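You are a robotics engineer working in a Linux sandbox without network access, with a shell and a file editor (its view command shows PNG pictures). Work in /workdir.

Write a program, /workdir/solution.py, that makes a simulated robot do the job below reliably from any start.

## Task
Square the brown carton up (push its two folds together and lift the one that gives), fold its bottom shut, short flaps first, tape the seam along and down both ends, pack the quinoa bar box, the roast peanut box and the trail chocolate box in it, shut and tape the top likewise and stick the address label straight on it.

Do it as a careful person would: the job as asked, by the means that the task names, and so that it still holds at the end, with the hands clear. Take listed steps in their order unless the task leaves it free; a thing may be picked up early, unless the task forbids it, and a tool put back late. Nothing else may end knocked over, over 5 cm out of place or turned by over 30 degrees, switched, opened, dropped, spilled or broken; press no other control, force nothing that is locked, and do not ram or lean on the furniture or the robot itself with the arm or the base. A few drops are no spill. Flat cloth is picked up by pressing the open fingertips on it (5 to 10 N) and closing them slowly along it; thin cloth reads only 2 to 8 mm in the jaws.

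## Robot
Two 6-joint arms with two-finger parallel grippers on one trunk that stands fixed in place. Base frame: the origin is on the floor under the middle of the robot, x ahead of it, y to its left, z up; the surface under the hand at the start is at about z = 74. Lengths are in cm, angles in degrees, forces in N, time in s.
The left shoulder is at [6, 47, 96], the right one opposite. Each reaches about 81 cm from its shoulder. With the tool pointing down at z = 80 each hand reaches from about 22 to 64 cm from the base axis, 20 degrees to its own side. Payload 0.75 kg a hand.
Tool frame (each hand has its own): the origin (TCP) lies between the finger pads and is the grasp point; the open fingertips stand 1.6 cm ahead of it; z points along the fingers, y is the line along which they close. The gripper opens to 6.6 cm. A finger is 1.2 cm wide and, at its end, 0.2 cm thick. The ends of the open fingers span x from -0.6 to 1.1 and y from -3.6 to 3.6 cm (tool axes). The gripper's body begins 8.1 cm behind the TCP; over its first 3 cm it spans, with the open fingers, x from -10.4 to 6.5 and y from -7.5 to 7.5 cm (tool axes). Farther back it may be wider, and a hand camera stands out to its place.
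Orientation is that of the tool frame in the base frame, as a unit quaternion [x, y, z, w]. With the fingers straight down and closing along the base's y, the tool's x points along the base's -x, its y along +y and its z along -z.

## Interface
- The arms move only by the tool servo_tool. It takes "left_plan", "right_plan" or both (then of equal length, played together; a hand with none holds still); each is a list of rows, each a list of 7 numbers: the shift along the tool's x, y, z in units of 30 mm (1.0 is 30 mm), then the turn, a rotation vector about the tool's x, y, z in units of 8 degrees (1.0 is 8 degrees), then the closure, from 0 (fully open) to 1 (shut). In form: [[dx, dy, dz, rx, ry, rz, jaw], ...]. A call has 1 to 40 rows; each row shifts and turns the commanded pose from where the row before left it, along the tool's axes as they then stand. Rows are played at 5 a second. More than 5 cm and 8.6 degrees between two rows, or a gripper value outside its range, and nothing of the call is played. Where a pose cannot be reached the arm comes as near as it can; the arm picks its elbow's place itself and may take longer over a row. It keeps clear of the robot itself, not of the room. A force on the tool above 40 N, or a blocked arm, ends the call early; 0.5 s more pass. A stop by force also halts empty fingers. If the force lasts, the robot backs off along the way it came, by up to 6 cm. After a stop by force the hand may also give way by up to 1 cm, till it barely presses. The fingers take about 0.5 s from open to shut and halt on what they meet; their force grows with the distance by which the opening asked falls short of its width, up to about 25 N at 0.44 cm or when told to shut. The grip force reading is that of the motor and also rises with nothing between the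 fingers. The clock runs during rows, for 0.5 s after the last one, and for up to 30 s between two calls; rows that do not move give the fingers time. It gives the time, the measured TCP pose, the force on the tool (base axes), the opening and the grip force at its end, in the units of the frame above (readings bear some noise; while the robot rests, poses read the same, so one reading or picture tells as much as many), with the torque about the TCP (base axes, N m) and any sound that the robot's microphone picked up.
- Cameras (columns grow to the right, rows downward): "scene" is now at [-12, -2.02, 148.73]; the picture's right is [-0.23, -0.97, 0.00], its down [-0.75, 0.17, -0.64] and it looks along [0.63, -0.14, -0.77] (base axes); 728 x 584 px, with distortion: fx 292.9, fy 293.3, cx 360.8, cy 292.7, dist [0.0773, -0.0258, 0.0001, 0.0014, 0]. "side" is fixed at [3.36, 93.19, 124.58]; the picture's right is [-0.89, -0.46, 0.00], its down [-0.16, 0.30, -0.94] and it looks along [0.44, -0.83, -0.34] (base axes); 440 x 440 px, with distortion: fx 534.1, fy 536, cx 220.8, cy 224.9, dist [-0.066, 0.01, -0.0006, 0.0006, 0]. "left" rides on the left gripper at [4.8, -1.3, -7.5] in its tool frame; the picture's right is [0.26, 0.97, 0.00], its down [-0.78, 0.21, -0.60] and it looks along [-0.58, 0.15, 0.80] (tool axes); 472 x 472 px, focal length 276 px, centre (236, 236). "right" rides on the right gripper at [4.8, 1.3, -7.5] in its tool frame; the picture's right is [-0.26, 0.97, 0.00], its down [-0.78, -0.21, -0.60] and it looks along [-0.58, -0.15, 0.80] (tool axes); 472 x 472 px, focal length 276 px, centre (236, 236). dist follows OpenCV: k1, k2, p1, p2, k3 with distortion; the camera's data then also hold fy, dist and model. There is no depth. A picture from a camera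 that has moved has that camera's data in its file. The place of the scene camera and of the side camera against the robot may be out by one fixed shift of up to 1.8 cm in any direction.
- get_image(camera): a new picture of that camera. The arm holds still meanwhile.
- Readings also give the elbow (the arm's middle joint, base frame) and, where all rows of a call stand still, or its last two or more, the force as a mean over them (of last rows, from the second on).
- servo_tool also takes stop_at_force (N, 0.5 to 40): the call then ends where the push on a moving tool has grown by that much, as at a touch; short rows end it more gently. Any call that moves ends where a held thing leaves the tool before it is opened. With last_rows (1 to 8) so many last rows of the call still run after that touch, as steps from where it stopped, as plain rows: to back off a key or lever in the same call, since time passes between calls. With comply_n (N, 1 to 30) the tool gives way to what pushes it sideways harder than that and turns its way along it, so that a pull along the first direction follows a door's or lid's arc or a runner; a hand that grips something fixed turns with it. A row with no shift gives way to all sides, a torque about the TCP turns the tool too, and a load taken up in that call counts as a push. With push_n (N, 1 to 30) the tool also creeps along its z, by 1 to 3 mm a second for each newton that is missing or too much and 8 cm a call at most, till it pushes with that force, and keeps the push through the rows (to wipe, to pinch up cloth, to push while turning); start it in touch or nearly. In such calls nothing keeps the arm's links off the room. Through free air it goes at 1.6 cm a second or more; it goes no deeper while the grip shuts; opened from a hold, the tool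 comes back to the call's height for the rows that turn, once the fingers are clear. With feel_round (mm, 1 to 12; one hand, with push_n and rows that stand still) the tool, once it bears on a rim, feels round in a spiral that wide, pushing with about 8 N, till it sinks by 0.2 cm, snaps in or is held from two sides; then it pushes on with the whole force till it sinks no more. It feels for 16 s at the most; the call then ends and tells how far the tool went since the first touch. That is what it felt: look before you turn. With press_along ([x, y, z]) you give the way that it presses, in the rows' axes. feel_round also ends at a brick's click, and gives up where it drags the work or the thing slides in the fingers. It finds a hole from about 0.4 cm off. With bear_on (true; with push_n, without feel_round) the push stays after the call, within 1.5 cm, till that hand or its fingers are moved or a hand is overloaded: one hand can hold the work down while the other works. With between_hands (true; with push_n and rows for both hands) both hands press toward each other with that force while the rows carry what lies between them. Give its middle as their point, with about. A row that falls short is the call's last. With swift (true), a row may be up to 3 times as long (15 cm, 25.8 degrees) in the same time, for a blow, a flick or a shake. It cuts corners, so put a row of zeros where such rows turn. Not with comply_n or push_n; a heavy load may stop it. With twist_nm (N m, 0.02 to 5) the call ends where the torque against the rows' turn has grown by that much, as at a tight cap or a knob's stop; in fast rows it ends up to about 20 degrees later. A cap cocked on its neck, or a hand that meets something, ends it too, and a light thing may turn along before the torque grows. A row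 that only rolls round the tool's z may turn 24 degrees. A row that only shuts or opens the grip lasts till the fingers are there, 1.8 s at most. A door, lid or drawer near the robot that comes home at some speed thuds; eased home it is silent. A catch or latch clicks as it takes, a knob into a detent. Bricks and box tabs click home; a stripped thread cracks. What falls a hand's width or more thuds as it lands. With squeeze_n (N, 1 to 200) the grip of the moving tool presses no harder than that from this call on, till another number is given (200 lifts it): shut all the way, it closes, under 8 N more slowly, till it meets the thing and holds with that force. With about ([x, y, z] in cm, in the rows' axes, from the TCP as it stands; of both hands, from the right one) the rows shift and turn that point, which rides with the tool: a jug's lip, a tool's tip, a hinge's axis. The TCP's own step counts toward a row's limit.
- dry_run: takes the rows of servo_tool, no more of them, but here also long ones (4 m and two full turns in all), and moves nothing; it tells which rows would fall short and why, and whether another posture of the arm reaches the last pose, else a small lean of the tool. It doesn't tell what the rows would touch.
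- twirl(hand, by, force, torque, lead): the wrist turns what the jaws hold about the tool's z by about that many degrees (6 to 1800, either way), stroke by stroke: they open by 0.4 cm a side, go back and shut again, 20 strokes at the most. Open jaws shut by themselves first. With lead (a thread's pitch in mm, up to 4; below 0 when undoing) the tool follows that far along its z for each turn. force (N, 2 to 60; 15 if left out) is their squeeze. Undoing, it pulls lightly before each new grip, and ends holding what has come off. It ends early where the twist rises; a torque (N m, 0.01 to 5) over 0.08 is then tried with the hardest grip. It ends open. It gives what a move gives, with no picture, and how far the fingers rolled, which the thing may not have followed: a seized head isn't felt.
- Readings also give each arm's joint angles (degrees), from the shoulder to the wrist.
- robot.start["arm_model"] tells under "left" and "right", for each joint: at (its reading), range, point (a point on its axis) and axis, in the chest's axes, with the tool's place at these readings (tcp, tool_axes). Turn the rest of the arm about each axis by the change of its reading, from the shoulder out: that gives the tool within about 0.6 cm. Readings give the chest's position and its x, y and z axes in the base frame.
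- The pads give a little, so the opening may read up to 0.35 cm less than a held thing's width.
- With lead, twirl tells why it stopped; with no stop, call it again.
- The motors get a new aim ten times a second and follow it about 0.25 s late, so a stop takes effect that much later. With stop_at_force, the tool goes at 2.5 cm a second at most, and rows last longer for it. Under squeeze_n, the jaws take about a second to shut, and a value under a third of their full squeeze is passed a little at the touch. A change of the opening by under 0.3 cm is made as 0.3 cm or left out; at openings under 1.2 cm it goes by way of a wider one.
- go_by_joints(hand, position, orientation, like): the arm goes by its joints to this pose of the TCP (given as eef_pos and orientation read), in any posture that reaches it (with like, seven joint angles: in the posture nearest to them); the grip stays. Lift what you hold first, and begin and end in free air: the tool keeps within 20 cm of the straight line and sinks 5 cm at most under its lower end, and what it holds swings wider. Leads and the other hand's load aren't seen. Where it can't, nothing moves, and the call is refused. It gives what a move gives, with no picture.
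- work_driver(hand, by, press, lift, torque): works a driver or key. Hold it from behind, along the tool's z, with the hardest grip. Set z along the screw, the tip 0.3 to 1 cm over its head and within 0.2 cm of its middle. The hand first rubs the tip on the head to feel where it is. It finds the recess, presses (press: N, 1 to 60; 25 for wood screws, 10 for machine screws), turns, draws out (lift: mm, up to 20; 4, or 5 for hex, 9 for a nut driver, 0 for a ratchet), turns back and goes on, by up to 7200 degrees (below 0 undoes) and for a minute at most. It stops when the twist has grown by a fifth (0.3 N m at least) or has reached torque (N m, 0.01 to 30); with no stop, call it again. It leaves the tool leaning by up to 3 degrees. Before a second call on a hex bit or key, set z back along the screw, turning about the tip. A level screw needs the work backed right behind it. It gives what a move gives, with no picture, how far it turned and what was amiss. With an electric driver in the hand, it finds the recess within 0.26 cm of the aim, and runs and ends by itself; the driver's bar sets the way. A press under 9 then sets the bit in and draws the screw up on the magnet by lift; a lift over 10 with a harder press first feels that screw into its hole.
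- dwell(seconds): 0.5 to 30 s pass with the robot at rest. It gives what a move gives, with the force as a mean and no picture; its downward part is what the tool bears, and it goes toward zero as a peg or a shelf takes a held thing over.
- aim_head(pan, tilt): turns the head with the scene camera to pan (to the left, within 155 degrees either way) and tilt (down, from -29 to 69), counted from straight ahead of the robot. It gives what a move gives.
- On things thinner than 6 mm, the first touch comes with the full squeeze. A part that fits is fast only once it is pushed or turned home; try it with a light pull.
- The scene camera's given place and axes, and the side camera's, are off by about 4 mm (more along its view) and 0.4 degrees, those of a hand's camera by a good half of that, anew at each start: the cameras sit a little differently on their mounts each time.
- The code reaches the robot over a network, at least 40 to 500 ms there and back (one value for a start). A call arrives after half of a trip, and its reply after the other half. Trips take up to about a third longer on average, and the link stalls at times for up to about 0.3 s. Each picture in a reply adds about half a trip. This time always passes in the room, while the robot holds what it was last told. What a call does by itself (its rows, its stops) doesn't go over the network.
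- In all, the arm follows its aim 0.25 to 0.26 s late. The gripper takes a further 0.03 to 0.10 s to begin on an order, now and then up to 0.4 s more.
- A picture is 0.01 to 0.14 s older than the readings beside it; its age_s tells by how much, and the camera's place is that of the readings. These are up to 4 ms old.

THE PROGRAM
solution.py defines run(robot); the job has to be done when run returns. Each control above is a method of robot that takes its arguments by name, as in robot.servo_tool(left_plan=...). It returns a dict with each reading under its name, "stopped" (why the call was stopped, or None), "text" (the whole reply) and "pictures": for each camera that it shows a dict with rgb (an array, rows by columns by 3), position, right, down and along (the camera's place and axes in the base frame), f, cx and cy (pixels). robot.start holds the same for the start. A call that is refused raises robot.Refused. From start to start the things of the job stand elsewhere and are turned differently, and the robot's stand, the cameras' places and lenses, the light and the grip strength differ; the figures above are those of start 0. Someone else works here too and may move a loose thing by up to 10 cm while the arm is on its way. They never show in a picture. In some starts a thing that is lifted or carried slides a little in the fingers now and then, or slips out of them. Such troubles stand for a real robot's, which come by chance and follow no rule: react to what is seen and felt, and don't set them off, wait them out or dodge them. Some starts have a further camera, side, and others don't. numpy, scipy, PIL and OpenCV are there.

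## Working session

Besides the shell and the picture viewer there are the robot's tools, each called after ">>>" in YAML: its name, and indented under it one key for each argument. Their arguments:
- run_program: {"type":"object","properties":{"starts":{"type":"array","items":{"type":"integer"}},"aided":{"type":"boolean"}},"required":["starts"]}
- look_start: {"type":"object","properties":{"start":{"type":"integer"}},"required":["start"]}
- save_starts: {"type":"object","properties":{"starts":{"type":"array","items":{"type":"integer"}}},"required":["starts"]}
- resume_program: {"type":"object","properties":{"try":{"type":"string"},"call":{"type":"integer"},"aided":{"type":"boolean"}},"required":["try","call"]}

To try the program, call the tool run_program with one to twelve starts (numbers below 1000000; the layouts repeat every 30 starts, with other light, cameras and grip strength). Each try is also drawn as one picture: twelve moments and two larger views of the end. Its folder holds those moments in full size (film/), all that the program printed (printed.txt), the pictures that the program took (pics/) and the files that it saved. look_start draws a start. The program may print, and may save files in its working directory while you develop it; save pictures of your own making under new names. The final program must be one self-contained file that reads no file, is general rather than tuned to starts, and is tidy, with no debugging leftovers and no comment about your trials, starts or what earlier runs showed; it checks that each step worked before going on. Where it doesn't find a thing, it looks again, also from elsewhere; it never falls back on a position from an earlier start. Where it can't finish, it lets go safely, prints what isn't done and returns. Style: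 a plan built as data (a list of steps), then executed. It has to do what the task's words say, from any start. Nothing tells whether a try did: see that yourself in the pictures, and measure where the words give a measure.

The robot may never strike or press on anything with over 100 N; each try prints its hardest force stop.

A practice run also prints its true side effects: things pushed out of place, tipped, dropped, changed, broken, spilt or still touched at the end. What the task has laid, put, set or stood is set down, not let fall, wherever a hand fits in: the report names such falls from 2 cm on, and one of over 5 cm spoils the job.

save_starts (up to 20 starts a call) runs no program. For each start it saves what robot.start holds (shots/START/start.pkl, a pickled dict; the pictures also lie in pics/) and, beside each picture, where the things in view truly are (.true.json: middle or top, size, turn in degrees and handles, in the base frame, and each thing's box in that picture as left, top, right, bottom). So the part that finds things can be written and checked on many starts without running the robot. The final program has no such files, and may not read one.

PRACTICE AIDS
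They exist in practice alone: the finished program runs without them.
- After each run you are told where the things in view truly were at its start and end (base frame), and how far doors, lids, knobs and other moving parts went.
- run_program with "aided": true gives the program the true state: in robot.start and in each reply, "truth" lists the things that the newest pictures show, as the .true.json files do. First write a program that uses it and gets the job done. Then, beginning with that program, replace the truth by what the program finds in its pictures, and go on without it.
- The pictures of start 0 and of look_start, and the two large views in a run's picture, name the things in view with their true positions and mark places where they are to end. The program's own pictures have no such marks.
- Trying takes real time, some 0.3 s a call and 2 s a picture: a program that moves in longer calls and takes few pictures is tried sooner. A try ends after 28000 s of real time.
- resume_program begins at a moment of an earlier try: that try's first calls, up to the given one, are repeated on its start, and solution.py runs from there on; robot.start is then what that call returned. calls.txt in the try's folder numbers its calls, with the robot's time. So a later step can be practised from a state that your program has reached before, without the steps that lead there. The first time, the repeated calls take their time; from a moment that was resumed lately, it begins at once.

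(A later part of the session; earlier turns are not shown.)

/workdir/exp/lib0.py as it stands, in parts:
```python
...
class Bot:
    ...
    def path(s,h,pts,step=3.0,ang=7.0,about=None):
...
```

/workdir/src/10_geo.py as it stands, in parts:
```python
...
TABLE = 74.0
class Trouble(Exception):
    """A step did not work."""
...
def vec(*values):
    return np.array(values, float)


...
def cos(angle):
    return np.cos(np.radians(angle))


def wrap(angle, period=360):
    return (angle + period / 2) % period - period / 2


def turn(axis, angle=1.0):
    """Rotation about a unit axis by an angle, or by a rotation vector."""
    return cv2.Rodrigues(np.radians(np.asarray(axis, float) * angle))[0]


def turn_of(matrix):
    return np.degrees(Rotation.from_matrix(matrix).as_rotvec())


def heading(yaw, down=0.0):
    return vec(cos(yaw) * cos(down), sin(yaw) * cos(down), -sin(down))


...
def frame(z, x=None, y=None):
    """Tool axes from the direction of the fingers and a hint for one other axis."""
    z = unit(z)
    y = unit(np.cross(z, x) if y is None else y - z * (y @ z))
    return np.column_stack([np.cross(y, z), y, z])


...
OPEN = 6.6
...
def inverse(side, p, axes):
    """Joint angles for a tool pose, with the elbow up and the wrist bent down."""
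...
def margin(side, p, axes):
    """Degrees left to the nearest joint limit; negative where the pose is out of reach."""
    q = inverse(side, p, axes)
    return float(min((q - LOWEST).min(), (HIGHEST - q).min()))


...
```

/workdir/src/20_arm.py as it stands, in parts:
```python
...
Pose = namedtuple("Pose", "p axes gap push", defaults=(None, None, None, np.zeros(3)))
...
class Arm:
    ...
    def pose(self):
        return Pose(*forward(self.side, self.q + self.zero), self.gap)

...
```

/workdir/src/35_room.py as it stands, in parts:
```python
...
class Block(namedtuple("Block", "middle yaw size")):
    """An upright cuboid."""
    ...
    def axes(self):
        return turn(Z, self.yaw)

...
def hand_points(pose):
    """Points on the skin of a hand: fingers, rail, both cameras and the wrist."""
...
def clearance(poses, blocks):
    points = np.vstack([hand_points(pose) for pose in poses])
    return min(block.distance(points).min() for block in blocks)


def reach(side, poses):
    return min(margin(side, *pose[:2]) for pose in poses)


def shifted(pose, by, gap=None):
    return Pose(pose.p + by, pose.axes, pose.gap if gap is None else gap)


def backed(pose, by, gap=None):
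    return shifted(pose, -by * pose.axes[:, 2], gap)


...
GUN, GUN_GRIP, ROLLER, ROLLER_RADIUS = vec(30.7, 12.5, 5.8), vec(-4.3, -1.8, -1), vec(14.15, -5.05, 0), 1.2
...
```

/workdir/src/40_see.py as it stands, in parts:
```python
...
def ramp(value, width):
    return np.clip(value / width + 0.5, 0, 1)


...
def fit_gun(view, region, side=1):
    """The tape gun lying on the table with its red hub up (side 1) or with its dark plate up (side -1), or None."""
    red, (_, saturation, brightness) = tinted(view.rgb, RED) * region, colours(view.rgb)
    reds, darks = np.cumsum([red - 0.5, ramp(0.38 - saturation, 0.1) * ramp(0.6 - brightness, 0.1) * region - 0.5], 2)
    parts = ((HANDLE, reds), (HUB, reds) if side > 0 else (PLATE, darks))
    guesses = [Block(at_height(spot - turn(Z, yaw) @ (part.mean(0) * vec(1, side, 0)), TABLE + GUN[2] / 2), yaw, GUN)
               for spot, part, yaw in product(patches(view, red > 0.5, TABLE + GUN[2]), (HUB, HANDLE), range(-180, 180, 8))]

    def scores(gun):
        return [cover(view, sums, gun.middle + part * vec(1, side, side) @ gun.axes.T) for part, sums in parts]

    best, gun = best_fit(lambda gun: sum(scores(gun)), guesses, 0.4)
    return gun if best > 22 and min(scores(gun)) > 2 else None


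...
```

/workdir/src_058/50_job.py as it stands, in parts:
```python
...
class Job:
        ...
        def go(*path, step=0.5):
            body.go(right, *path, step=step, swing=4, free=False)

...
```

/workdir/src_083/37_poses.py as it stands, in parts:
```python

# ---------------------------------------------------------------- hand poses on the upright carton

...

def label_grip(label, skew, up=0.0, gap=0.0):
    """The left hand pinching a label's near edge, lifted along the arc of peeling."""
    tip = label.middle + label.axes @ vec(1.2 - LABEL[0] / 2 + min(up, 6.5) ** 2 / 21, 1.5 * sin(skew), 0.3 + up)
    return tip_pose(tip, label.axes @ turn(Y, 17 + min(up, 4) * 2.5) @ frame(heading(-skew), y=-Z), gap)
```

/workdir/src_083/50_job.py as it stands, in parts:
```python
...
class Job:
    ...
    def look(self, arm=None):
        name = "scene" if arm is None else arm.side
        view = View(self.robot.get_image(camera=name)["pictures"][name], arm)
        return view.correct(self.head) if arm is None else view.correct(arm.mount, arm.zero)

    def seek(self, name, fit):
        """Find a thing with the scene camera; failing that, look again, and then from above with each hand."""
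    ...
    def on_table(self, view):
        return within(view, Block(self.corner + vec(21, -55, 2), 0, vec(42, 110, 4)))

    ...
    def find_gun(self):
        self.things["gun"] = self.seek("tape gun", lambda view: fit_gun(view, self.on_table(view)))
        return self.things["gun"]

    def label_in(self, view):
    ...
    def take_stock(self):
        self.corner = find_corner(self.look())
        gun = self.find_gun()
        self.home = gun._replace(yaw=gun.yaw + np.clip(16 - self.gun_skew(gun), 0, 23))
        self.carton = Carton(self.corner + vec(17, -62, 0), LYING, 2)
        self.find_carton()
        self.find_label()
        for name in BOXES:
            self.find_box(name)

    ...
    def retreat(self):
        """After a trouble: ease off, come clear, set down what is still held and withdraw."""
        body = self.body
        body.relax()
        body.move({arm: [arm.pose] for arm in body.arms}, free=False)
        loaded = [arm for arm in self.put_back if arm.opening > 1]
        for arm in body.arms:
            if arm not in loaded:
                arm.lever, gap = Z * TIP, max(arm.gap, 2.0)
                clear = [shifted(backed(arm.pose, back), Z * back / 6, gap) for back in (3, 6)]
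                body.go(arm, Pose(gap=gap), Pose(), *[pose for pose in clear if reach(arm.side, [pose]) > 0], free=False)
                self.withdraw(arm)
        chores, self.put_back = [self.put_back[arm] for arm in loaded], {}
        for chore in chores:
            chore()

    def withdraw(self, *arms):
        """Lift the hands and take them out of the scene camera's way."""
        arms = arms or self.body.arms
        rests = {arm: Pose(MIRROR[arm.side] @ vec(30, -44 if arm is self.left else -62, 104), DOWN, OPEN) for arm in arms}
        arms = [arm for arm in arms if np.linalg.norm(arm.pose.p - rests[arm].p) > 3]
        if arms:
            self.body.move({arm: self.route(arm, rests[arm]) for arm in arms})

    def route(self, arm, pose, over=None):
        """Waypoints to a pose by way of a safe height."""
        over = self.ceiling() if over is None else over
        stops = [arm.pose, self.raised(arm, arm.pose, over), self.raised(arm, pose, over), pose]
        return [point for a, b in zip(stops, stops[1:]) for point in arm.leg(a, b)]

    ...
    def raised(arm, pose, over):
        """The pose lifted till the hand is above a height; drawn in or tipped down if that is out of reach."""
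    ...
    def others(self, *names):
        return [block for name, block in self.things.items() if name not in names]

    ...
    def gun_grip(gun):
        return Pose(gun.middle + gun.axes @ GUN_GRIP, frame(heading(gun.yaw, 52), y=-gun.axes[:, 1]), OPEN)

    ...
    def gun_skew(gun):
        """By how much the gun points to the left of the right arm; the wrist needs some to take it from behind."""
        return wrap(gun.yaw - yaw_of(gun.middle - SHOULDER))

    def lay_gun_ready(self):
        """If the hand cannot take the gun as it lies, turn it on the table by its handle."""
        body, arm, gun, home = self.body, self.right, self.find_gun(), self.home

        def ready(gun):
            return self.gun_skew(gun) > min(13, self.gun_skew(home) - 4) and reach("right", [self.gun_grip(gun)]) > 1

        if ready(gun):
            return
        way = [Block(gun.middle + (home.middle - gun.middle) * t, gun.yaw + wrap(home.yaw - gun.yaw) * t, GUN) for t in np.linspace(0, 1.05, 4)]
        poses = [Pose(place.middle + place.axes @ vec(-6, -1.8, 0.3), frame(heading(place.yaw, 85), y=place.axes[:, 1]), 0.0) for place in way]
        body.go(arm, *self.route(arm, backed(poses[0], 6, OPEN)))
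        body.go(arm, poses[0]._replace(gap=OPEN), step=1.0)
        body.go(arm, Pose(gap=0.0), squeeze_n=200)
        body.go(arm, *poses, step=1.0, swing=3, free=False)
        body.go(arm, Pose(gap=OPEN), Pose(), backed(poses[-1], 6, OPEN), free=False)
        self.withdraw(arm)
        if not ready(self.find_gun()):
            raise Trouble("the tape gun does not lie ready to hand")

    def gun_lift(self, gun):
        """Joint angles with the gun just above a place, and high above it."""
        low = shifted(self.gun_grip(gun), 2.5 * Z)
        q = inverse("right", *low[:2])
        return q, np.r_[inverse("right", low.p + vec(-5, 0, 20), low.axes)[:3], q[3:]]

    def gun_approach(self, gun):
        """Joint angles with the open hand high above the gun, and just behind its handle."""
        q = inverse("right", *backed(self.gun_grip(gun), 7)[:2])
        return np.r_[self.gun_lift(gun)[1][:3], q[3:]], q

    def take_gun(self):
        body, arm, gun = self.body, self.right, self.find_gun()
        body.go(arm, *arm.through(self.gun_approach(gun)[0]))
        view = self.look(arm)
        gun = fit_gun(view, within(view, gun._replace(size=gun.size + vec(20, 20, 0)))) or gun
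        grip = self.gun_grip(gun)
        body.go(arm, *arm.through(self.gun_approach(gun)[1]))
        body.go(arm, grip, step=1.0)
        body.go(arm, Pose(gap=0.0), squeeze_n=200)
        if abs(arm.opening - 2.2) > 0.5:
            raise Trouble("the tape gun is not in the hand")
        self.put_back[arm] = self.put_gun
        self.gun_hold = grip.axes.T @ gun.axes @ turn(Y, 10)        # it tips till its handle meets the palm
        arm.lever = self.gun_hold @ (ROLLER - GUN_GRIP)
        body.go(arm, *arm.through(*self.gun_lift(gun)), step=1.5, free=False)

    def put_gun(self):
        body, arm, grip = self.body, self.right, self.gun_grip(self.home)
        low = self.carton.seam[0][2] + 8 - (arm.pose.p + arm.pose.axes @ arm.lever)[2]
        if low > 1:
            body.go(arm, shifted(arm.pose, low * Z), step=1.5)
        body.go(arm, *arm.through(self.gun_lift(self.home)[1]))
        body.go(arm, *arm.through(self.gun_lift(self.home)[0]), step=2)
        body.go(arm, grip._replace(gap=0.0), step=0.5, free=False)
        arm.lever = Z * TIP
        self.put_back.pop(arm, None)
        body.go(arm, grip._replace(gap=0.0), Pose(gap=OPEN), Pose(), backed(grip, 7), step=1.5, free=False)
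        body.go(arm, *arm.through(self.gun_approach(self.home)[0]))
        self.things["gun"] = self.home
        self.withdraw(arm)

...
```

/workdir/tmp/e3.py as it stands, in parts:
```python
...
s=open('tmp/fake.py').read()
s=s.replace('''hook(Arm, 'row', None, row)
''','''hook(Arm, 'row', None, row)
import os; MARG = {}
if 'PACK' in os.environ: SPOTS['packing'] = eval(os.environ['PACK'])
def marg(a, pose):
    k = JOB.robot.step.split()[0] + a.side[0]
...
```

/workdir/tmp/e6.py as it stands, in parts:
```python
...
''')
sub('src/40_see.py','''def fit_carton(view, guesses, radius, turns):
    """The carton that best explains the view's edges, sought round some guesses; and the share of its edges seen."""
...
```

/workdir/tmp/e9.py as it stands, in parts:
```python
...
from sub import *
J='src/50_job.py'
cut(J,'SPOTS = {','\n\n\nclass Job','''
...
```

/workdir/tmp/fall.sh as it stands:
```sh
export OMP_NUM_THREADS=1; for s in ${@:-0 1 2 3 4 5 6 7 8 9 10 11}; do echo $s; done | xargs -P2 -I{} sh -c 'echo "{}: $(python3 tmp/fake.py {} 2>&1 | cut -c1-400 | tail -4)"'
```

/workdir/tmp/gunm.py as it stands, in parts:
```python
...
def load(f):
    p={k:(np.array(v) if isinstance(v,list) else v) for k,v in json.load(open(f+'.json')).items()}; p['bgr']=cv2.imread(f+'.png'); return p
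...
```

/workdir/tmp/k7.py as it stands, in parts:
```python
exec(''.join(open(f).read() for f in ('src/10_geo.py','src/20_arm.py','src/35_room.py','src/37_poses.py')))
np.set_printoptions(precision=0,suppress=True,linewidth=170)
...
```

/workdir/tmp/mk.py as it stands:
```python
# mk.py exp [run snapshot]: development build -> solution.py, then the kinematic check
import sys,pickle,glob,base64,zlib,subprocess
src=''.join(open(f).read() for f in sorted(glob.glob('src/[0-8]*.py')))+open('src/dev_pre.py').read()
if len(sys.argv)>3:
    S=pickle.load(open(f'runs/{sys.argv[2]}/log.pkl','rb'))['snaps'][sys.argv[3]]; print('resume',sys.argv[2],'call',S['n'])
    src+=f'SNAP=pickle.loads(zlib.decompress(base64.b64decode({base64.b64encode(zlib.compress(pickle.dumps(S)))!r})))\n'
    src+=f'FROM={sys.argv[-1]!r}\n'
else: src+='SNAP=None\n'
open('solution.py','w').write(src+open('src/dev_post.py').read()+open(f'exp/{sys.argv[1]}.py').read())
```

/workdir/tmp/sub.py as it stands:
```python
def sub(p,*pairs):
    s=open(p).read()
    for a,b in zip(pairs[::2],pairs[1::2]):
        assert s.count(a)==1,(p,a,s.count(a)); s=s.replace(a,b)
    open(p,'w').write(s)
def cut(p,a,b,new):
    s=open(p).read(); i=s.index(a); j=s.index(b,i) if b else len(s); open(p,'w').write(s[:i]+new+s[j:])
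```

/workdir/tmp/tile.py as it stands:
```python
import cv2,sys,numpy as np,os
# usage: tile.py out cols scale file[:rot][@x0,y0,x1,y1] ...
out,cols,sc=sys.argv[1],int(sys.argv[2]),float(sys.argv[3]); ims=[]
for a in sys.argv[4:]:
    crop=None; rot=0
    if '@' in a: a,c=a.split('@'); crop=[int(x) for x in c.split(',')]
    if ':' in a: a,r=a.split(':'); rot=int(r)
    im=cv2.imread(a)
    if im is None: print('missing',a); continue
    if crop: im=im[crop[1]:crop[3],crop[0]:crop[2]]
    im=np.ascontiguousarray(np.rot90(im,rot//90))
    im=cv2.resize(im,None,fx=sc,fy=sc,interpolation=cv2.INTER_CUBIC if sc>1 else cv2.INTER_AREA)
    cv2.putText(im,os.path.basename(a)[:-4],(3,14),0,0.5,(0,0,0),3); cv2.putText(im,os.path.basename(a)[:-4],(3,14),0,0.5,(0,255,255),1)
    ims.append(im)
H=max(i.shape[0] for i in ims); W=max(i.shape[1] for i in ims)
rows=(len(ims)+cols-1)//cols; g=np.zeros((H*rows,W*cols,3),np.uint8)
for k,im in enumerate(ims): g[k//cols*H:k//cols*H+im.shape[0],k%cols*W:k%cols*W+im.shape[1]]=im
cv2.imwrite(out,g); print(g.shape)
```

```bash
cd /workdir && python3 - <<'E'
import sys
sys.path.insert(0,'tmp')
from sub import *
sub('src/40_see.py','ramp(0.38 - saturation, 0.1) * ramp(0.6 - brightness, 0.1) * region','ramp(0.42 - saturation, 0.1) * ramp(0.2 - abs(brightness - 0.35), 0.06) * region',
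'return gun if best > 22 and min(scores(gun)) > 2 else None','return gun if best > (24 if side > 0 else 15) and min(scores(gun)) > 0 else None')
sub('src/50_job.py','''        self.things["gun"] = self.seek("tape gun", lambda view: fit_gun(view, self.on_table(view)))
        return self.things["gun"]
''','''        """Find the tape gun; also tells which side it has up."""
        def fit(view):
            fits = ((fit_gun(view, self.on_table(view), side), side) for side in (1, -1))
            return next((found for found in fits if found[0]), None)

        self.things["gun"], side = self.seek("tape gun", fit)
        return self.things["gun"], side
''',
'''        gun = self.find_gun()
        self.home''','''        gun, _ = self.find_gun()
        self.home''',
'body, arm, gun = self.body, self.right, self.find_gun()','body, arm, (gun, _) = self.body, self.right, self.find_gun()',
'''        loaded = [arm for arm in self.put_back if arm.opening > 1]
        for arm in body.arms:
            if arm not in loaded:
''','''        self.put_back = {arm: chore for arm, chore in self.put_back.items() if arm.opening > 1}
        for arm in body.arms:
            if arm not in self.put_back:
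''','''        chores, self.put_back = [self.put_back[arm] for arm in loaded], {}
        for chore in chores:
''','''        for chore in list(self.put_back.values()):
''',
'''            body.go(arm, shifted(arm.pose, low * Z), step=1.5)
''','''            body.go(arm, self.raised(arm, arm.pose, hand_points(arm.pose)[:, 2].min() + low), step=1.5)
''')
cut('src/50_job.py','    def lay_gun_ready(self):','    def gun_lift(','''    def lay_gun_ready(self):
        """If the hand cannot take the gun as it lies, bring it round by its handle."""
        for _ in range(4):
            (gun, side), home = self.find_gun(), self.home
            if side < 0 or abs(wrap(gun.yaw - home.yaw)) > 45 or np.linalg.norm(gun.middle - home.middle) > 15:
                self.fetch_gun(gun, side)
            elif self.gun_skew(gun) < min(13, self.gun_skew(home) - 4) or reach("right", [self.gun_grip(gun)]) < 1:
                way = [Block(gun.middle + (home.middle - gun.middle) * t, gun.yaw + wrap(home.yaw - gun.yaw) * t, GUN) for t in np.linspace(0, 1.05, 4)]
                self.lead_gun([handle_grip(place.middle + place.axes @ vec(-6, -1.8, 0.3), place.yaw, 85) for place in way])
            else:
                return
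        raise Trouble("the tape gun does not lie ready to hand")

    def fetch_gun(self, gun, side):
        """Lift a fallen gun by the end of its handle till it hangs, stand it on its nose and lay it down at home, hub up."""
        home, grip, length = self.home, vec(-9, -1.8, 0.3), 24.2
        handle, nose = gun.middle + gun.axes @ (grip * vec(1, side, side)), vec(56, home.middle[1], TABLE)
        facing = home.yaw + wrap(gun.yaw + 90 * (1 - side) - home.yaw)

        def way(flip, pitch, laps):
            stations = [(handle, facing, pitch), (handle + 4 * Z, facing, pitch)]
            stations += [(nose + vec(-10, 0, length + 4), yaw, 90) for yaw in np.linspace(facing + 360 * laps, home.yaw, 7)]
            stations += [(nose + Z * (length + 2), home.yaw, 60)]
            stations += [(nose - length * heading(home.yaw, slope) + 3 * cos(slope) * Z, home.yaw, 85 - slope / 3.6) for slope in range(90, -1, -15)]
            stations += [(home.middle + home.axes @ grip, home.yaw, 80)]
            return [handle_grip(*station, flip) for station in stations]

        def room(poses):
            joints = np.array([inverse("right", *pose[:2]) for pose in poses])
            return (min(reach("right", poses + [backed(poses[0], 6)]), 15) - abs(np.diff(joints, axis=0)).max() / 10
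                    + 10 * min(clearance(poses[:2], self.others("gun")), 2) - 20 * poses[0].axes[2, 2])

        self.lead_gun(max((way(*style) for style in product((1, -1), range(50, 131, 10), (0, 1, -1))), key=room))

    def lead_gun(self, poses):
        """Grip the gun's handle at the first of some poses and let go at the last."""
        body, arm = self.body, self.right
        body.go(arm, *self.route(arm, backed(poses[0], 6, OPEN)))
        body.go(arm, poses[0]._replace(gap=OPEN), step=1.0)
        body.go(arm, Pose(gap=0.0), squeeze_n=200)
        body.go(arm, *poses, step=1.0, swing=3, free=False)
        body.go(arm, Pose(gap=OPEN), Pose(), backed(poses[-1], 6, OPEN), free=False)
        self.withdraw(arm)

''')
sub('src/37_poses.py','def label_grip(','''def handle_grip(spot, yaw, pitch, flip=1):
    """A hand that holds the tape gun's handle from above."""
    return Pose(spot, frame(heading(yaw, pitch), y=flip * heading(yaw + 90)), 0.0)


def label_grip(''','hand poses on the upright carton','hand poses')
E
python3 - <<'E'
import sys,time
sys.path.insert(0,'/workdir/tmp')
from lib import *
rng=np.random.default_rng(0)
job=Job.__new__(Job); job.things={'carton':Block(vec(42,-12,85),140,vec(23,16,22))}
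def lead(poses):
    J=np.array([inverse('right',*p[:2]) for p in poses])
    fine=[Pose(a.p+(b.p-a.p)*t,a.axes@turn(turn_of(a.axes.T@b.axes),t)) for a,b in zip(poses,poses[1:]) for t in np.linspace(0,1,8)]
    print('  reach %.0f jump %.0f'%(reach('right',fine),abs(np.diff(J,axis=0)).max()),poses[0].axes[:,2],poses[0].p)
job.lead_gun=lead
for k in range(14):
    job.home=Block(vec(67.2,-66.6,76.9),1,GUN) if k%2==0 else Block(vec(51,-50,76.9),15,GUN)
    g=Block(vec(56.5,-48.5,76.9),165,GUN) if k==0 else Block(vec(rng.uniform(42,62),rng.uniform(-70,-38),76.9),rng.uniform(-180,180),GUN); s=-1 if k==0 else rng.choice([1,-1])
    print(g.middle,round(g.yaw),s,end=''); job.fetch_gun(g,s)
E
```

```text
[ 56.5 -48.5  76.9] 165 -1  reach 17 jump 61 [ 0.3 -0.1 -0.9] [ 64.7 -52.6  76.6]
[ 54.7 -61.4  76.9] -165 1  reach 7 jump 41 [ 0.2  0.  -1. ] [ 63.  -57.3  77.2]
[ 58.3 -40.8  76.9] 38 1  reach 17 jump 61 [ 0.  0. -1.] [ 52.3 -47.8  77.2]
[ 56.6 -52.6  76.9] 157 1  reach 7 jump 46 [ 0.2 -0.1 -1. ] [ 65.6 -54.5  77.2]
[ 42.1 -42.6  76.9] -168 -1  reach 17 jump 61 [ 0.  0. -1.] [ 51.2 -42.4  76.6]
[ 56.6 -64.4  76.9] 131 1  reach 14 jump 44 [ 0.3 -0.4 -0.9] [ 63.8 -70.   77.2]
[ 48.  -56.5  76.9] -170 -1  reach 17 jump 61 [ 0.  0. -1.] [ 57.2 -56.7  76.6]
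[ 44.5 -48.5  76.9] 53 1  reach 15 jump 35 [-0.1 -0.1 -1. ] [ 40.5 -56.8  77.2]
[ 49.7 -38.1  76.9] 173 -1  reach 17 jump 61 [ 0. -0. -1.] [ 58.4 -41.   76.6]
[ 55.7 -49.2  76.9] 68 -1  reach 15 jump 35 [-0. -0. -1.] [ 50.6 -56.8  76.6]
[ 44.7 -46.9  76.9] 9 1  reach 17 jump 61 [ 0.  0. -1.] [ 36.1 -50.1  77.2]
[ 48.2 -54.5  76.9] 140 1  reach 15 jump 35 [ 0.1 -0.1 -1. ] [ 56.3 -58.8  77.2]
[ 49.2 -51.7  76.9] -64 -1  reach 17 jump 61 [-0.  0. -1.] [ 46.8 -42.8  76.6]
[ 53.9 -59.2  76.9] -39 1  reach 15 jump 36 [ 0. -0. -1.] [ 45.8 -54.9  77.2]
```

```bash
cd /workdir && sh tmp/fall.sh 2>&1 | tail -20; python3 tmp/mk.py diag 083_start13 end 13
```

```text
0: end at call 516 26 stick_label 
1: end at call 520 26 stick_label 
2: end at call 517 26 stick_label 
3: end at call 514 26 stick_label 
4: end at call 514 26 stick_label 
5: end at call 522 26 stick_label 
6: end at call 522 26 stick_label 
7: end at call 515 26 stick_label 
8: end at call 509 26 stick_label 
9: end at call 519 26 stick_label 
10: end at call 517 26 stick_label 
11: end at call 512 26 stick_label 
resume 083_start13 call 323
```

>>> resume_program:
  try: "083_start13"
  call: 323
  aided: true

```text
start 13: the program ran to its end; ended at 1095 s after 69 calls; force stops 3, the hardest at 54 N; side effects: parcel gun on the floor; picture: runs/084_start13/film.png
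truly, at the start (base frame, cm): brown carton middle [51.4, -33.0, 74.2], turned -115.0 degrees; quinoa bar box middle [42.0, -6.9, 75.9], turned -5.0 degrees; brown carton inside top [47.3, -31.1, 81.8], turned -115.0 degrees; roast peanut box middle [40.8, 2.9, 76.0], turned 5.0 degrees; trail chocolate box middle [52.7, -3.8, 75.5], turned -94.0 degrees; address label middle [60.9, -5.0, 81.5], turned -89.0 degrees; brown carton back bottom flap middle [36.9, -42.8, 75.1], turned to 0.0 degrees (shut 90.0, open 0.0); brown carton back wall middle [45.0, -46.6, 75.1], turned to 178.0 degrees (shut 90.0, open 0.0); brown carton right bottom flap middle [35.8, -46.2, 74.4], turned to -0.0 degrees (shut 90.0, open 0.0); brown carton back top flap middle [53.0, -50.4, 75.1], turned to 0.0 degrees (shut 90.0, open 0.0); brown carton front bottom flap middle [43.3, -29.2, 74.2], turned to 0.0 degrees (shut 90.0, open 0.0); brown carton left bottom flap middle [45.2, -26.2, 74.8], turned to 0.0 degrees (shut 90.0, open 0.0); brown carton left wall middle [52.8, -29.8, 74.8], turned to 2.0 degrees (shut 90.0, open 0.0); brown carton front top flap middle [59.4, -36.8, 74.2], turned to 0.0 degrees (shut 90.0, open 0.0); brown carton left top flap middle [60.5, -33.5, 74.8], turned to 0.0 degrees (shut 90.0, open 0.0); label feeder middle [63.5, -5.0, 77.7], turned -89.0 degrees
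truly, at the end (base frame, cm): brown carton middle [47.2, -5.7, 86.6], turned 140.0 degrees; quinoa bar box middle [46.6, 21.1, 75.9], turned -89.0 degrees; brown carton inside top [42.3, -11.6, 91.1], turned 140.0 degrees; roast peanut box middle [37.2, 20.3, 76.0], turned -89.0 degrees; trail chocolate box middle [56.4, 20.0, 75.5], turned -89.0 degrees; address label middle [60.9, -5.0, 81.5], turned -89.0 degrees
truly, parts that move: brown carton back bottom flap turns from 90 (shut) to 0 (open) degrees: 0 at the start, -21.6 to 90.3 on the way, 53.3 at the end; brown carton back wall turns from 90 (shut) to 0 (open) degrees: 178 at the start, 45 to 178 on the way, 92.6 at the end; brown carton right bottom flap turns from 90 (shut) to 0 (open) degrees: -0 at the start, -0 to 147.1 on the way, 89.8 at the end; brown carton back top flap turns from 90 (shut) to 0 (open) degrees: 0 at the start, -2.2 to 12.6 on the way, 1.7 at the end; brown carton front bottom flap turns from 90 (shut) to 0 (open) degrees: 0 at the start, -22.1 to 90.3 on the way, 53.3 at the end; brown carton left bottom flap turns from 90 (shut) to 0 (open) degrees: 0 at the start, 0 to 145.4 on the way, 89.5 at the end; brown carton left wall turns from 90 (shut) to 0 (open) degrees: 2 at the start, 2 to 135 on the way, 87.4 at the end; brown carton front top flap turns from 90 (shut) to 0 (open) degrees: 0 at the start, -0.1 to 6.4 on the way, 0 at the end
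#331 13 check_tape TROUBLE the move was stopped: stopped in row 22 (right hand): the force on the tool passed its limit at 54 N (the readings are from after the stop); the comma
#336 13 check_tape TROUBLE the move was stopped: stopped in row 5 (right hand): the held thing left the tool; the commanded pose is now the measured one
#341 13 check_tape TROUBLE the move was stopped: stopped in row 6 (right hand): the force on the tool passed its limit at 52 N (the readings are from after the stop); the comman
#356 13 check_tape TROUBLE the tape gun was not found
#371 13 check_tape TROUBLE the tape gun was not found
#386 13 check_tape TROUBLE the tape gun was not found
GAVE UP tape the bottom the tape gun was not found
end at call 392 13 check_tape
```

```bash
cd /workdir; R=runs/084_start13; ls $R | head -30; python3 tmp/tile.py tmp/a.png 3 1.6 $R/332strouble.png@300,90,660,400 $R/337strouble.png@300,90,660,400 $R/342strouble.png@300,90,660,400; python3 - <<'E'
import pickle,numpy as np
L=pickle.load(open('runs/084_start13/log.pkl','rb'))
for e in L['log']:
    if e['n']<=347:
        r=e['r']; print(e['n'],e['k'],r['time_s'],r['right_eef_pos'],r['right_joint angles'],r['right_force'],r['right_opening'],r.get('heard'),(r['stopped'] or '')[:60])
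E
ls $R/film
```

```text
324s.png
325s.png
332strouble.png
337strouble.png
342strouble.png
348s.png
349s.png
350s.png
352l.png
355r.png
357strouble.png
363s.png
364s.png
365s.png
367l.png
370r.png
372strouble.png
378s.png
379s.png
380s.png
382l.png
385r.png
387strouble.png
calls.txt
film
film.png
log.pkl
notes.txt
pics
printed.txt
(496, 1728, 3)
326 servo_tool 939.6 [63.49, -50.68, 82.3] [-1.8, 40.5, 0.0, 77.5, -8.0, 41.4, 17.0] [0.3, 0.1, 2.0] 6.59 None 
327 servo_tool 941.9 [65.54, -51.64, 76.56] [-2.9, 50.0, 0.0, 71.3, -7.7, 37.5, 16.1] [-4.1, -0.3, 0.9] 6.59 None 
328 servo_tool 943.4 [65.68, -51.73, 76.62] [-3.0, 50.0, 0.0, 71.3, -7.6, 37.2, 15.5] [-3.3, 0.5, 1.9] 2.18 None 
329 servo_tool 952.2 [46.57, -66.71, 101.72] [-25.0, 18.0, 0.0, 73.9, -2.1, 87.6, -17.8] [1.7, -0.4, -5.6] 2.18 None 
330 servo_tool 961.1 [36.64, -66.63, 89.53] [-36.7, 2.8, 0.0, 121.2, 10.4, 44.8, -45.7] [0.3, 0.1, -1.7] 2.18 None 
331 servo_tool 966.3 [33.33, -67.5, 75.68] [-37.8, 24.7, 0.0, 122.1, 2.8, 33.8, -39.4] [-2.9, 1.5, 8.3] 2.18 None stopped in row 22 (right hand): the force on the tool passed
333 servo_tool 967.8 [33.32, -67.5, 75.68] [-37.8, 24.7, 0.0, 122.2, 2.8, 33.7, -39.6] [-1.8, 1.0, 8.8] 2.18 None 
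334 servo_tool 969.9 [33.32, -67.5, 75.68] [-37.8, 24.7, 0.0, 122.2, 2.8, 33.7, -39.6] [-4.1, 1.4, 9.5] 2.18 None 
335 servo_tool 972.2 [33.32, -67.5, 75.68] [-37.8, 24.7, 0.0, 122.2, 2.8, 33.7, -39.6] [-2.9, 2.3, 8.0] 2.18 None 
336 servo_tool 974.6 [33.04, -67.67, 80.39] [-38.3, 16.9, 0.0, 122.0, 2.4, 41.5, -39.2] [-0.3, -0.2, -3.8] 1.99 None stopped in row 5 (right hand): the held thing left the tool;
338 servo_tool 976.2 [33.04, -67.67, 80.39] [-38.3, 16.9, 0.0, 122.0, 2.4, 41.4, -39.2] [-0.5, -0.4, -3.4] 1.99 None 
339 servo_tool 978.2 [33.05, -67.68, 80.39] [-38.3, 16.9, 0.0, 122.0, 2.4, 41.4, -39.2] [-0.4, -0.5, -2.8] 1.99 None 
340 servo_tool 980.5 [33.05, -67.68, 80.39] [-38.4, 16.9, 0.0, 122.0, 2.4, 41.4, -39.2] [-0.3, -1.1, -1.5] 1.99 None 
341 servo_tool 982.5 [32.06, -67.23, 81.31] [-38.6, 16.3, 0.0, 120.6, 1.8, 47.9, -38.3] [-0.7, -1.0, -3.8] 2.03 None stopped in row 6 (right hand): the force on the tool passed 
343 servo_tool 984.2 [32.05, -67.24, 81.26] [-38.6, 16.3, 0.0, 120.7, 1.8, 47.5, -38.3] [0.3, -2.0, -3.5] 1.91 None 
344 servo_tool 986.4 [32.05, -67.24, 81.26] [-38.6, 16.3, 0.0, 120.7, 1.8, 47.5, -38.3] [0.4, -0.8, -3.1] 1.91 None 
345 servo_tool 988.7 [32.05, -67.24, 81.26] [-38.6, 16.3, 0.0, 120.7, 1.8, 47.5, -38.3] [1.4, -0.8, -3.7] 1.91 None 
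346 servo_tool 990.7 [31.85, -66.79, 85.88] [-38.2, 11.2, 0.0, 117.2, 1.5, 59.3, -38.0] [4.0, 0.5, -34.1] 2.03 None 
347 servo_tool 994.3 [30.25, -62.59, 105.62] [-31.1, -15.8, 0.0, 107.6, -2.5, 84.5, -30.7] [2.8, -2.0, 1.9] 6.59 thud, thud 
00_0s.png
01_49s.png
02_115s.png
03_200s.png
04_332s.png
05_516s.png
06_796s.png
07_933s.png
08_995s.png
09_1028s.png
10_1062s.png
11_1095s.png
```

View /workdir/tmp/a.png

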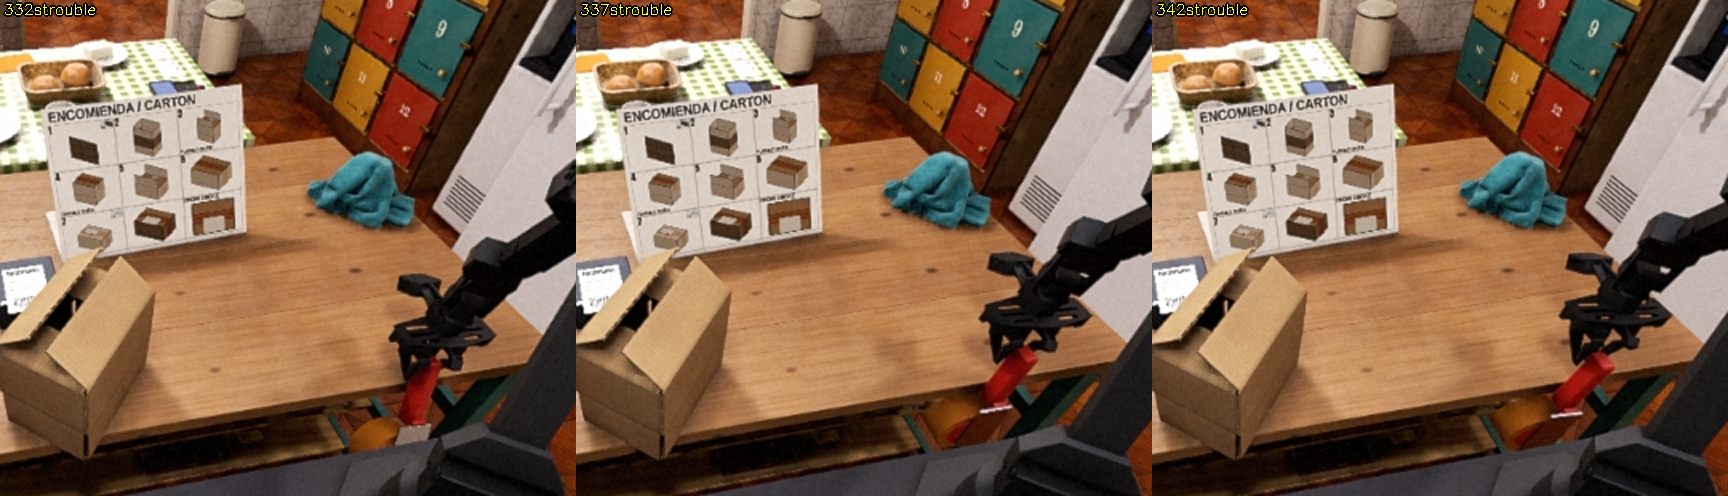

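```bash
cd /workdir && cat > exp/k1.py <<'E'
PICS = 1
def lead(s, poses):
    body, arm = s.body, s.right
    body.go(arm, *s.route(arm, backed(poses[0], 6, OPEN)))
    body.go(arm, poses[0]._replace(gap=OPEN), step=1.0)
    body.go(arm, Pose(gap=0.0), squeeze_n=200)
    for k, p in enumerate(poses[:13]):
        body.go(arm, p, step=1.0, swing=3, free=False)
        if k in (3,4,5,6,7): continue
        s.look(None, 'k%d' % k); g = s.robot.fresh.get('red tape gun')
        if g: d = vec(*g['centre']) - g['handles'][0]; print(k, arm.pose.p, arm.pose.axes[:, 2], g['centre'], g['handles'][0], 'dir', d, arm.force)
    raise KeyError
Job.lead_gun = lead
def dev(job):
    job.lay_gun_ready()
E
python3 tmp/mk.py k1 083_start13 end 13
```

```text
resume 083_start13 call 323
```

>>> resume_program:
  try: "083_start13"
  call: 323
  aided: true

```text
start 13: the program ran to its end; ended at 971 s after 25 calls; force stops 0; side effects: parcel gun is still touched; picture: runs/085_start13/film.png
truly, at the start (base frame, cm): brown carton middle [51.4, -33.0, 74.2], turned -115.0 degrees; quinoa bar box middle [42.0, -6.9, 75.9], turned -5.0 degrees; brown carton inside top [47.3, -31.1, 81.8], turned -115.0 degrees; roast peanut box middle [40.8, 2.9, 76.0], turned 5.0 degrees; trail chocolate box middle [52.7, -3.8, 75.5], turned -94.0 degrees; address label middle [60.9, -5.0, 81.5], turned -89.0 degrees; brown carton back bottom flap middle [36.9, -42.8, 75.1], turned to 0.0 degrees (shut 90.0, open 0.0); brown carton back wall middle [45.0, -46.6, 75.1], turned to 178.0 degrees (shut 90.0, open 0.0); brown carton right bottom flap middle [35.8, -46.2, 74.4], turned to -0.0 degrees (shut 90.0, open 0.0); brown carton back top flap middle [53.0, -50.4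, 75.1], turned to 0.0 degrees (shut 90.0, open 0.0); brown carton front bottom flap middle [43.3, -29.2, 74.2], turned to 0.0 degrees (shut 90.0, open 0.0); brown carton left bottom flap middle [45.2, -26.2, 74.8], turned to 0.0 degrees (shut 90.0, open 0.0); brown carton left wall middle [52.8, -29.8, 74.8], turned to 2.0 degrees (shut 90.0, open 0.0); brown carton front top flap middle [59.4, -36.8, 74.2], turned to 0.0 degrees (shut 90.0, open 0.0); brown carton left top flap middle [60.5, -33.5, 74.8], turned to 0.0 degrees (shut 90.0, open 0.0); label feeder middle [63.5, -5.0, 77.7], turned -89.0 degrees
truly, at the end (base frame, cm): brown carton middle [47.2, -5.7, 86.6], turned 140.0 degrees; quinoa bar box middle [46.6, 21.1, 75.9], turned -89.0 degrees; brown carton inside top [42.3, -11.6, 91.1], turned 140.0 degrees; roast peanut box middle [37.2, 20.3, 76.0], turned -89.0 degrees; trail chocolate box middle [56.4, 20.0, 75.5], turned -89.0 degrees; address label middle [60.9, -5.0, 81.5], turned -89.0 degrees; red tape gun middle [38.0, -64.8, 86.7], turned -178.0 degrees
truly, parts that move: brown carton back bottom flap turns from 90 (shut) to 0 (open) degrees: 0 at the start, 0 to 0 on the way, 0 at the end; brown carton back wall turns from 90 (shut) to 0 (open) degrees: 178 at the start, 92.6 to 178 on the way, 92.6 at the end; brown carton right bottom flap turns from 90 (shut) to 0 (open) degrees: -0 at the start, -0 to -0 on the way, -0 at the end; brown carton back top flap turns from 90 (shut) to 0 (open) degrees: 0 at the start, 0 to 1.7 on the way, 1.7 at the end; brown carton front bottom flap turns from 90 (shut) to 0 (open) degrees: 0 at the start, 0 to 0 on the way, 0 at the end; brown carton left bottom flap turns from 90 (shut) to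 0 (open) degrees: 0 at the start, 0 to 89.5 on the way, 89.5 at the end; brown carton left wall turns from 90 (shut) to 0 (open) degrees: 2 at the start, 2 to 87.4 on the way, 87.4 at the end; brown carton front top flap turns from 90 (shut) to 0 (open) degrees: 0 at the start, 0 to 0 on the way, 0 at the end
0 [ 64.7 -52.7  76.5] [ 0.3 -0.1 -0.9] [56.0, -48.1, 76.7] [64.7, -51.9, 76.1] dir [-8.7  3.8  0.6] [ 6.9 -1.1 -2.4]
1 [ 64.5 -52.5  79.7] [ 0.3 -0.1 -0.9] [55.7, -47.8, 78.1] [64.3, -51.7, 79.1] dir [-8.6  3.9 -1. ] [ 2.  -0.2 -5.9]
2 [ 46.  -66.9 101.7] [-0.  0. -1.] [42.0, -63.6, 91.6] [45.5, -66.2, 100.0] dir [-3.5  2.6 -8.4] [ 1.9 -1.3 -6. ]
8 [ 45.9 -67.  102. ] [-0. -0. -1.] [41.5, -65.0, 91.7] [45.5, -66.6, 100.2] dir [-4.   1.6 -8.5] [ 1.3 -1.  -5.5]
9 [ 55.8 -66.9 100.3] [ 0.5  0.  -0.9] [53.7, -64.9, 89.2] [55.9, -66.5, 98.3] dir [-2.2  1.6 -9.1] [0.3 0.2 3.6]
10 [ 55.9 -66.5  98.1] [ 0.5  0.  -0.9] [51.4, -64.7, 88.3] [55.9, -66.1, 96.5] dir [-4.5  1.4 -8.2] [0.2 0.6 3. ]
11 [ 49.5 -66.8  97.6] [ 0.4  0.  -0.9] [44.5, -64.8, 88.0] [49.4, -66.4, 96.0] dir [-4.9  1.6 -8. ] [ 5.2 -2.7 -3.5]
12 [ 43.6 -66.7  95.9] [ 0.4  0.  -0.9] [38.0, -64.8, 86.7] [43.3, -66.4, 94.4] dir [-5.3  1.6 -7.7] [ 4.1 -2.5 -4. ]
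>> #348 KeyError() [('fetch_gun', 1526), ('lead', 1942)] raise KeyError
end at call 348
```

```bash
cd /workdir && python3 - <<'E'
import sys
sys.path.insert(0,'tmp')
from sub import *
cut('src/50_job.py','        home, grip, length = self.home','        def room(poses):','''        home, grip = self.home, vec(-8.5, -1.8, 0)
        handle, spot = gun.middle + gun.axes @ (grip * vec(1, side, 1)), vec(48, home.middle[1], TABLE)
        facing = home.yaw + wrap(gun.yaw + 90 * (1 - side) - home.yaw)
        laying = (0, 31, 40), (0, 24, 40), (-5, 21, 48), (-9, 17, 62), (-9, 11, 76), (-6, 3.5, 80)      # ahead, up, pitch

        def way(flip, pitch, laps):
            stations = [(handle, facing, pitch), (handle + 4 * Z, facing, pitch)]
            stations += [(spot + 31 * Z, yaw, 90) for yaw in np.linspace(facing + 360 * laps, home.yaw, 7)]
            stations += [(spot + home.axes @ vec(ahead, 0, up), home.yaw, slope) for ahead, up, slope in laying]
            return [handle_grip(*station, flip) for station in stations + [(home.middle + home.axes @ vec(-10, -1.8, 0.6), home.yaw, 80)]]

''')
E
python3 - <<'E'
import sys,time
sys.path.insert(0,'/workdir/tmp')
from lib import *
rng=np.random.default_rng(0)
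job=Job.__new__(Job); job.things={'carton':Block(vec(42,-12,85),140,vec(23,16,22))}
def lead(poses):
    J=np.array([inverse('right',*p[:2]) for p in poses])
    fine=[Pose(a.p+(b.p-a.p)*t,a.axes@turn(turn_of(a.axes.T@b.axes),t)) for a,b in zip(poses,poses[1:]) for t in np.linspace(0,1,8)]
    print('  reach %.0f jump %.0f'%(reach('right',fine),abs(np.diff(J,axis=0)).max()),[int(margin('right',*p[:2])) for p in poses[8:]])
job.lead_gun=lead
for k in range(6):
    job.home=[Block(vec(67.2,-66.6,76.9),1,GUN),Block(vec(51,-50,76.9),15,GUN),Block(vec(52,-71,76.9),-11,GUN)][k%3]
    g=Block(vec(56.5,-48.5,76.9),165,GUN) if k==0 else Block(vec(rng.uniform(42,62),rng.uniform(-70,-38),76.9),rng.uniform(-180,180),GUN); s=-1 if k==0 else rng.choice([1,-1])
    print(g.middle,round(g.yaw),s,end=''); job.fetch_gun(g,s)
E
cat > exp/k1.py <<'E'
PICS = 1
def dev(job):
    job.lay_gun_ready(); print(job.things['gun'], job.home)
E
python3 tmp/mk.py k1 083_start13 end 13
```

```text
[ 56.5 -48.5  76.9] 165 -1  reach 19 jump 56 [24, 32, 24, 26, 29, 30, 23, 19]
[ 54.7 -61.4  76.9] -165 1  reach 7 jump 57 [7, 26, 17, 20, 24, 25, 17, 18]
[ 58.3 -40.8  76.9] 38 1  reach 17 jump 66 [21, 25, 16, 19, 24, 29, 24, 25]
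[ 56.6 -52.6  76.9] 157 1  reach 14 jump 56 [14, 32, 24, 26, 29, 30, 23, 16]
[ 42.1 -42.6  76.9] -168 -1  reach 17 jump 57 [29, 26, 17, 20, 24, 25, 17, 18]
[ 56.6 -64.4  76.9] 131 1  reach 8 jump 66 [21, 25, 16, 19, 24, 29, 24, 25]
resume 083_start13 call 323
```

>>> resume_program:
  try: "083_start13"
  call: 323
  aided: true

```text
start 13: the program ran to its end; ended at 974 s after 10 calls; force stops 0; side effects: none; picture: runs/086_start13/film.png
truly, at the start (base frame, cm): brown carton middle [51.4, -33.0, 74.2], turned -115.0 degrees; quinoa bar box middle [42.0, -6.9, 75.9], turned -5.0 degrees; brown carton inside top [47.3, -31.1, 81.8], turned -115.0 degrees; roast peanut box middle [40.8, 2.9, 76.0], turned 5.0 degrees; trail chocolate box middle [52.7, -3.8, 75.5], turned -94.0 degrees; address label middle [60.9, -5.0, 81.5], turned -89.0 degrees; brown carton back bottom flap middle [36.9, -42.8, 75.1], turned to 0.0 degrees (shut 90.0, open 0.0); brown carton back wall middle [45.0, -46.6, 75.1], turned to 178.0 degrees (shut 90.0, open 0.0); brown carton right bottom flap middle [35.8, -46.2, 74.4], turned to -0.0 degrees (shut 90.0, open 0.0); brown carton back top flap middle [53.0, -50.4, 75.1], turned to 0.0 degrees (shut 90.0, open 0.0); brown carton front bottom flap middle [43.3, -29.2, 74.2], turned to 0.0 degrees (shut 90.0, open 0.0); brown carton left bottom flap middle [45.2, -26.2, 74.8], turned to 0.0 degrees (shut 90.0, open 0.0); brown carton left wall middle [52.8, -29.8, 74.8], turned to 2.0 degrees (shut 90.0, open 0.0); brown carton front top flap middle [59.4, -36.8, 74.2], turned to 0.0 degrees (shut 90.0, open 0.0); brown carton left top flap middle [60.5, -33.5, 74.8], turned to 0.0 degrees (shut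 90.0, open 0.0); label feeder middle [63.5, -5.0, 77.7], turned -89.0 degrees
truly, at the end (base frame, cm): brown carton middle [47.2, -5.7, 86.6], turned 140.0 degrees; quinoa bar box middle [46.6, 21.1, 75.9], turned -89.0 degrees; brown carton inside top [42.3, -11.6, 91.1], turned 140.0 degrees; roast peanut box middle [37.2, 20.3, 76.0], turned -89.0 degrees; trail chocolate box middle [56.4, 20.0, 75.5], turned -89.0 degrees; address label middle [60.9, -5.0, 81.5], turned -89.0 degrees
truly, parts that move: brown carton back bottom flap turns from 90 (shut) to 0 (open) degrees: 0 at the start, 0 to 53.3 on the way, 53.3 at the end; brown carton back wall turns from 90 (shut) to 0 (open) degrees: 178 at the start, 92.6 to 178 on the way, 92.6 at the end; brown carton right bottom flap turns from 90 (shut) to 0 (open) degrees: -0 at the start, -0 to -0 on the way, -0 at the end; brown carton back top flap turns from 90 (shut) to 0 (open) degrees: 0 at the start, 0 to 1.7 on the way, 1.7 at the end; brown carton front bottom flap turns from 90 (shut) to 0 (open) degrees: 0 at the start, 0 to 0 on the way, 0 at the end; brown carton left bottom flap turns from 90 (shut) to 0 (open) degrees: 0 at the start, 0 to 89.5 on the way, 89.5 at the end; brown carton left wall turns from 90 (shut) to 0 (open) degrees: 2 at the start, 2 to 87.4 on the way, 87.4 at the end; brown carton front top flap turns from 90 (shut) to 0 (open) degrees: 0 at the start, 0 to 0 on the way, 0 at the end
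Block(middle=array([ 66.4, -67. ,  76.9]), yaw=np.float64(1.1999999999999975), size=array([30.7, 12.5,  5.8])) Block(middle=array([ 67.2, -66.6,  76.9]), yaw=np.float64(0.8000000000000007), size=array([30.7, 12.5,  5.8]))
end at call 333
```

```bash
cd /workdir && python3 tmp/mk.py diag 083_start13 end 13
```

```text
resume 083_start13 call 323
```

>>> resume_program:
  try: "083_start13"
  call: 323
  aided: true

```text
start 13: the program ran to its end; ended at 2287 s after 421 calls; force stops 0; side effects: none; picture: runs/087_start13/film.png
truly, at the start (base frame, cm): brown carton middle [51.4, -33.0, 74.2], turned -115.0 degrees; quinoa bar box middle [42.0, -6.9, 75.9], turned -5.0 degrees; brown carton inside top [47.3, -31.1, 81.8], turned -115.0 degrees; roast peanut box middle [40.8, 2.9, 76.0], turned 5.0 degrees; trail chocolate box middle [52.7, -3.8, 75.5], turned -94.0 degrees; address label middle [60.9, -5.0, 81.5], turned -89.0 degrees; brown carton back bottom flap middle [36.9, -42.8, 75.1], turned to 0.0 degrees (shut 90.0, open 0.0); brown carton back wall middle [45.0, -46.6, 75.1], turned to 178.0 degrees (shut 90.0, open 0.0); brown carton right bottom flap middle [35.8, -46.2, 74.4], turned to -0.0 degrees (shut 90.0, open 0.0); brown carton back top flap middle [53.0, -50.4, 75.1], turned to 0.0 degrees (shut 90.0, open 0.0); brown carton front bottom flap middle [43.3, -29.2, 74.2], turned to 0.0 degrees (shut 90.0, open 0.0); brown carton left bottom flap middle [45.2, -26.2, 74.8], turned to 0.0 degrees (shut 90.0, open 0.0); brown carton left wall middle [52.8, -29.8, 74.8], turned to 2.0 degrees (shut 90.0, open 0.0); brown carton front top flap middle [59.4, -36.8, 74.2], turned to 0.0 degrees (shut 90.0, open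 0.0); brown carton left top flap middle [60.5, -33.5, 74.8], turned to 0.0 degrees (shut 90.0, open 0.0); label feeder middle [63.5, -5.0, 77.7], turned -89.0 degrees
truly, at the end (base frame, cm): brown carton middle [46.7, -5.7, 79.2], turned -38.0 degrees; quinoa bar box middle [39.1, -11.1, 76.5], turned -130.0 degrees; roast peanut box middle [43.8, -14.0, 76.7], turned -132.0 degrees; trail chocolate box middle [42.3, -13.1, 80.0], turned -130.0 degrees; address label middle [43.6, -8.9, 84.5], turned -125.0 degrees
truly, parts that move: brown carton back bottom flap turns from 90 (shut) to 0 (open) degrees: 0 at the start, 0 to 90.3 on the way, 90 at the end; brown carton back wall turns from 90 (shut) to 0 (open) degrees: 178 at the start, 88.7 to 178 on the way, 88.7 at the end; brown carton right bottom flap turns from 90 (shut) to 0 (open) degrees: -0 at the start, -0 to 90.1 on the way, 89.7 at the end; brown carton back top flap turns from 90 (shut) to 0 (open) degrees: 0 at the start, -70 to 90.3 on the way, 90.2 at the end; brown carton front bottom flap turns from 90 (shut) to 0 (open) degrees: 0 at the start, 0 to 90.3 on the way, 90 at the end; brown carton left bottom flap turns from 90 (shut) to 0 (open) degrees: 0 at the start, 0 to 90 on the way, 89.7 at the end; brown carton left wall turns from 90 (shut) to 0 (open) degrees: 2 at the start, 2 to 91.3 on the way, 91.3 at the end; brown carton front top flap turns from 90 (shut) to 0 (open) degrees: 0 at the start, -18 to 90.3 on the way, 90.3 at the end
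#384 13 check_tape TROUBLE the move was stopped: stopped in row 26 (right hand): the held thing left the tool; the commanded pose is now the measured one
end at call 744 26 stick_label
```

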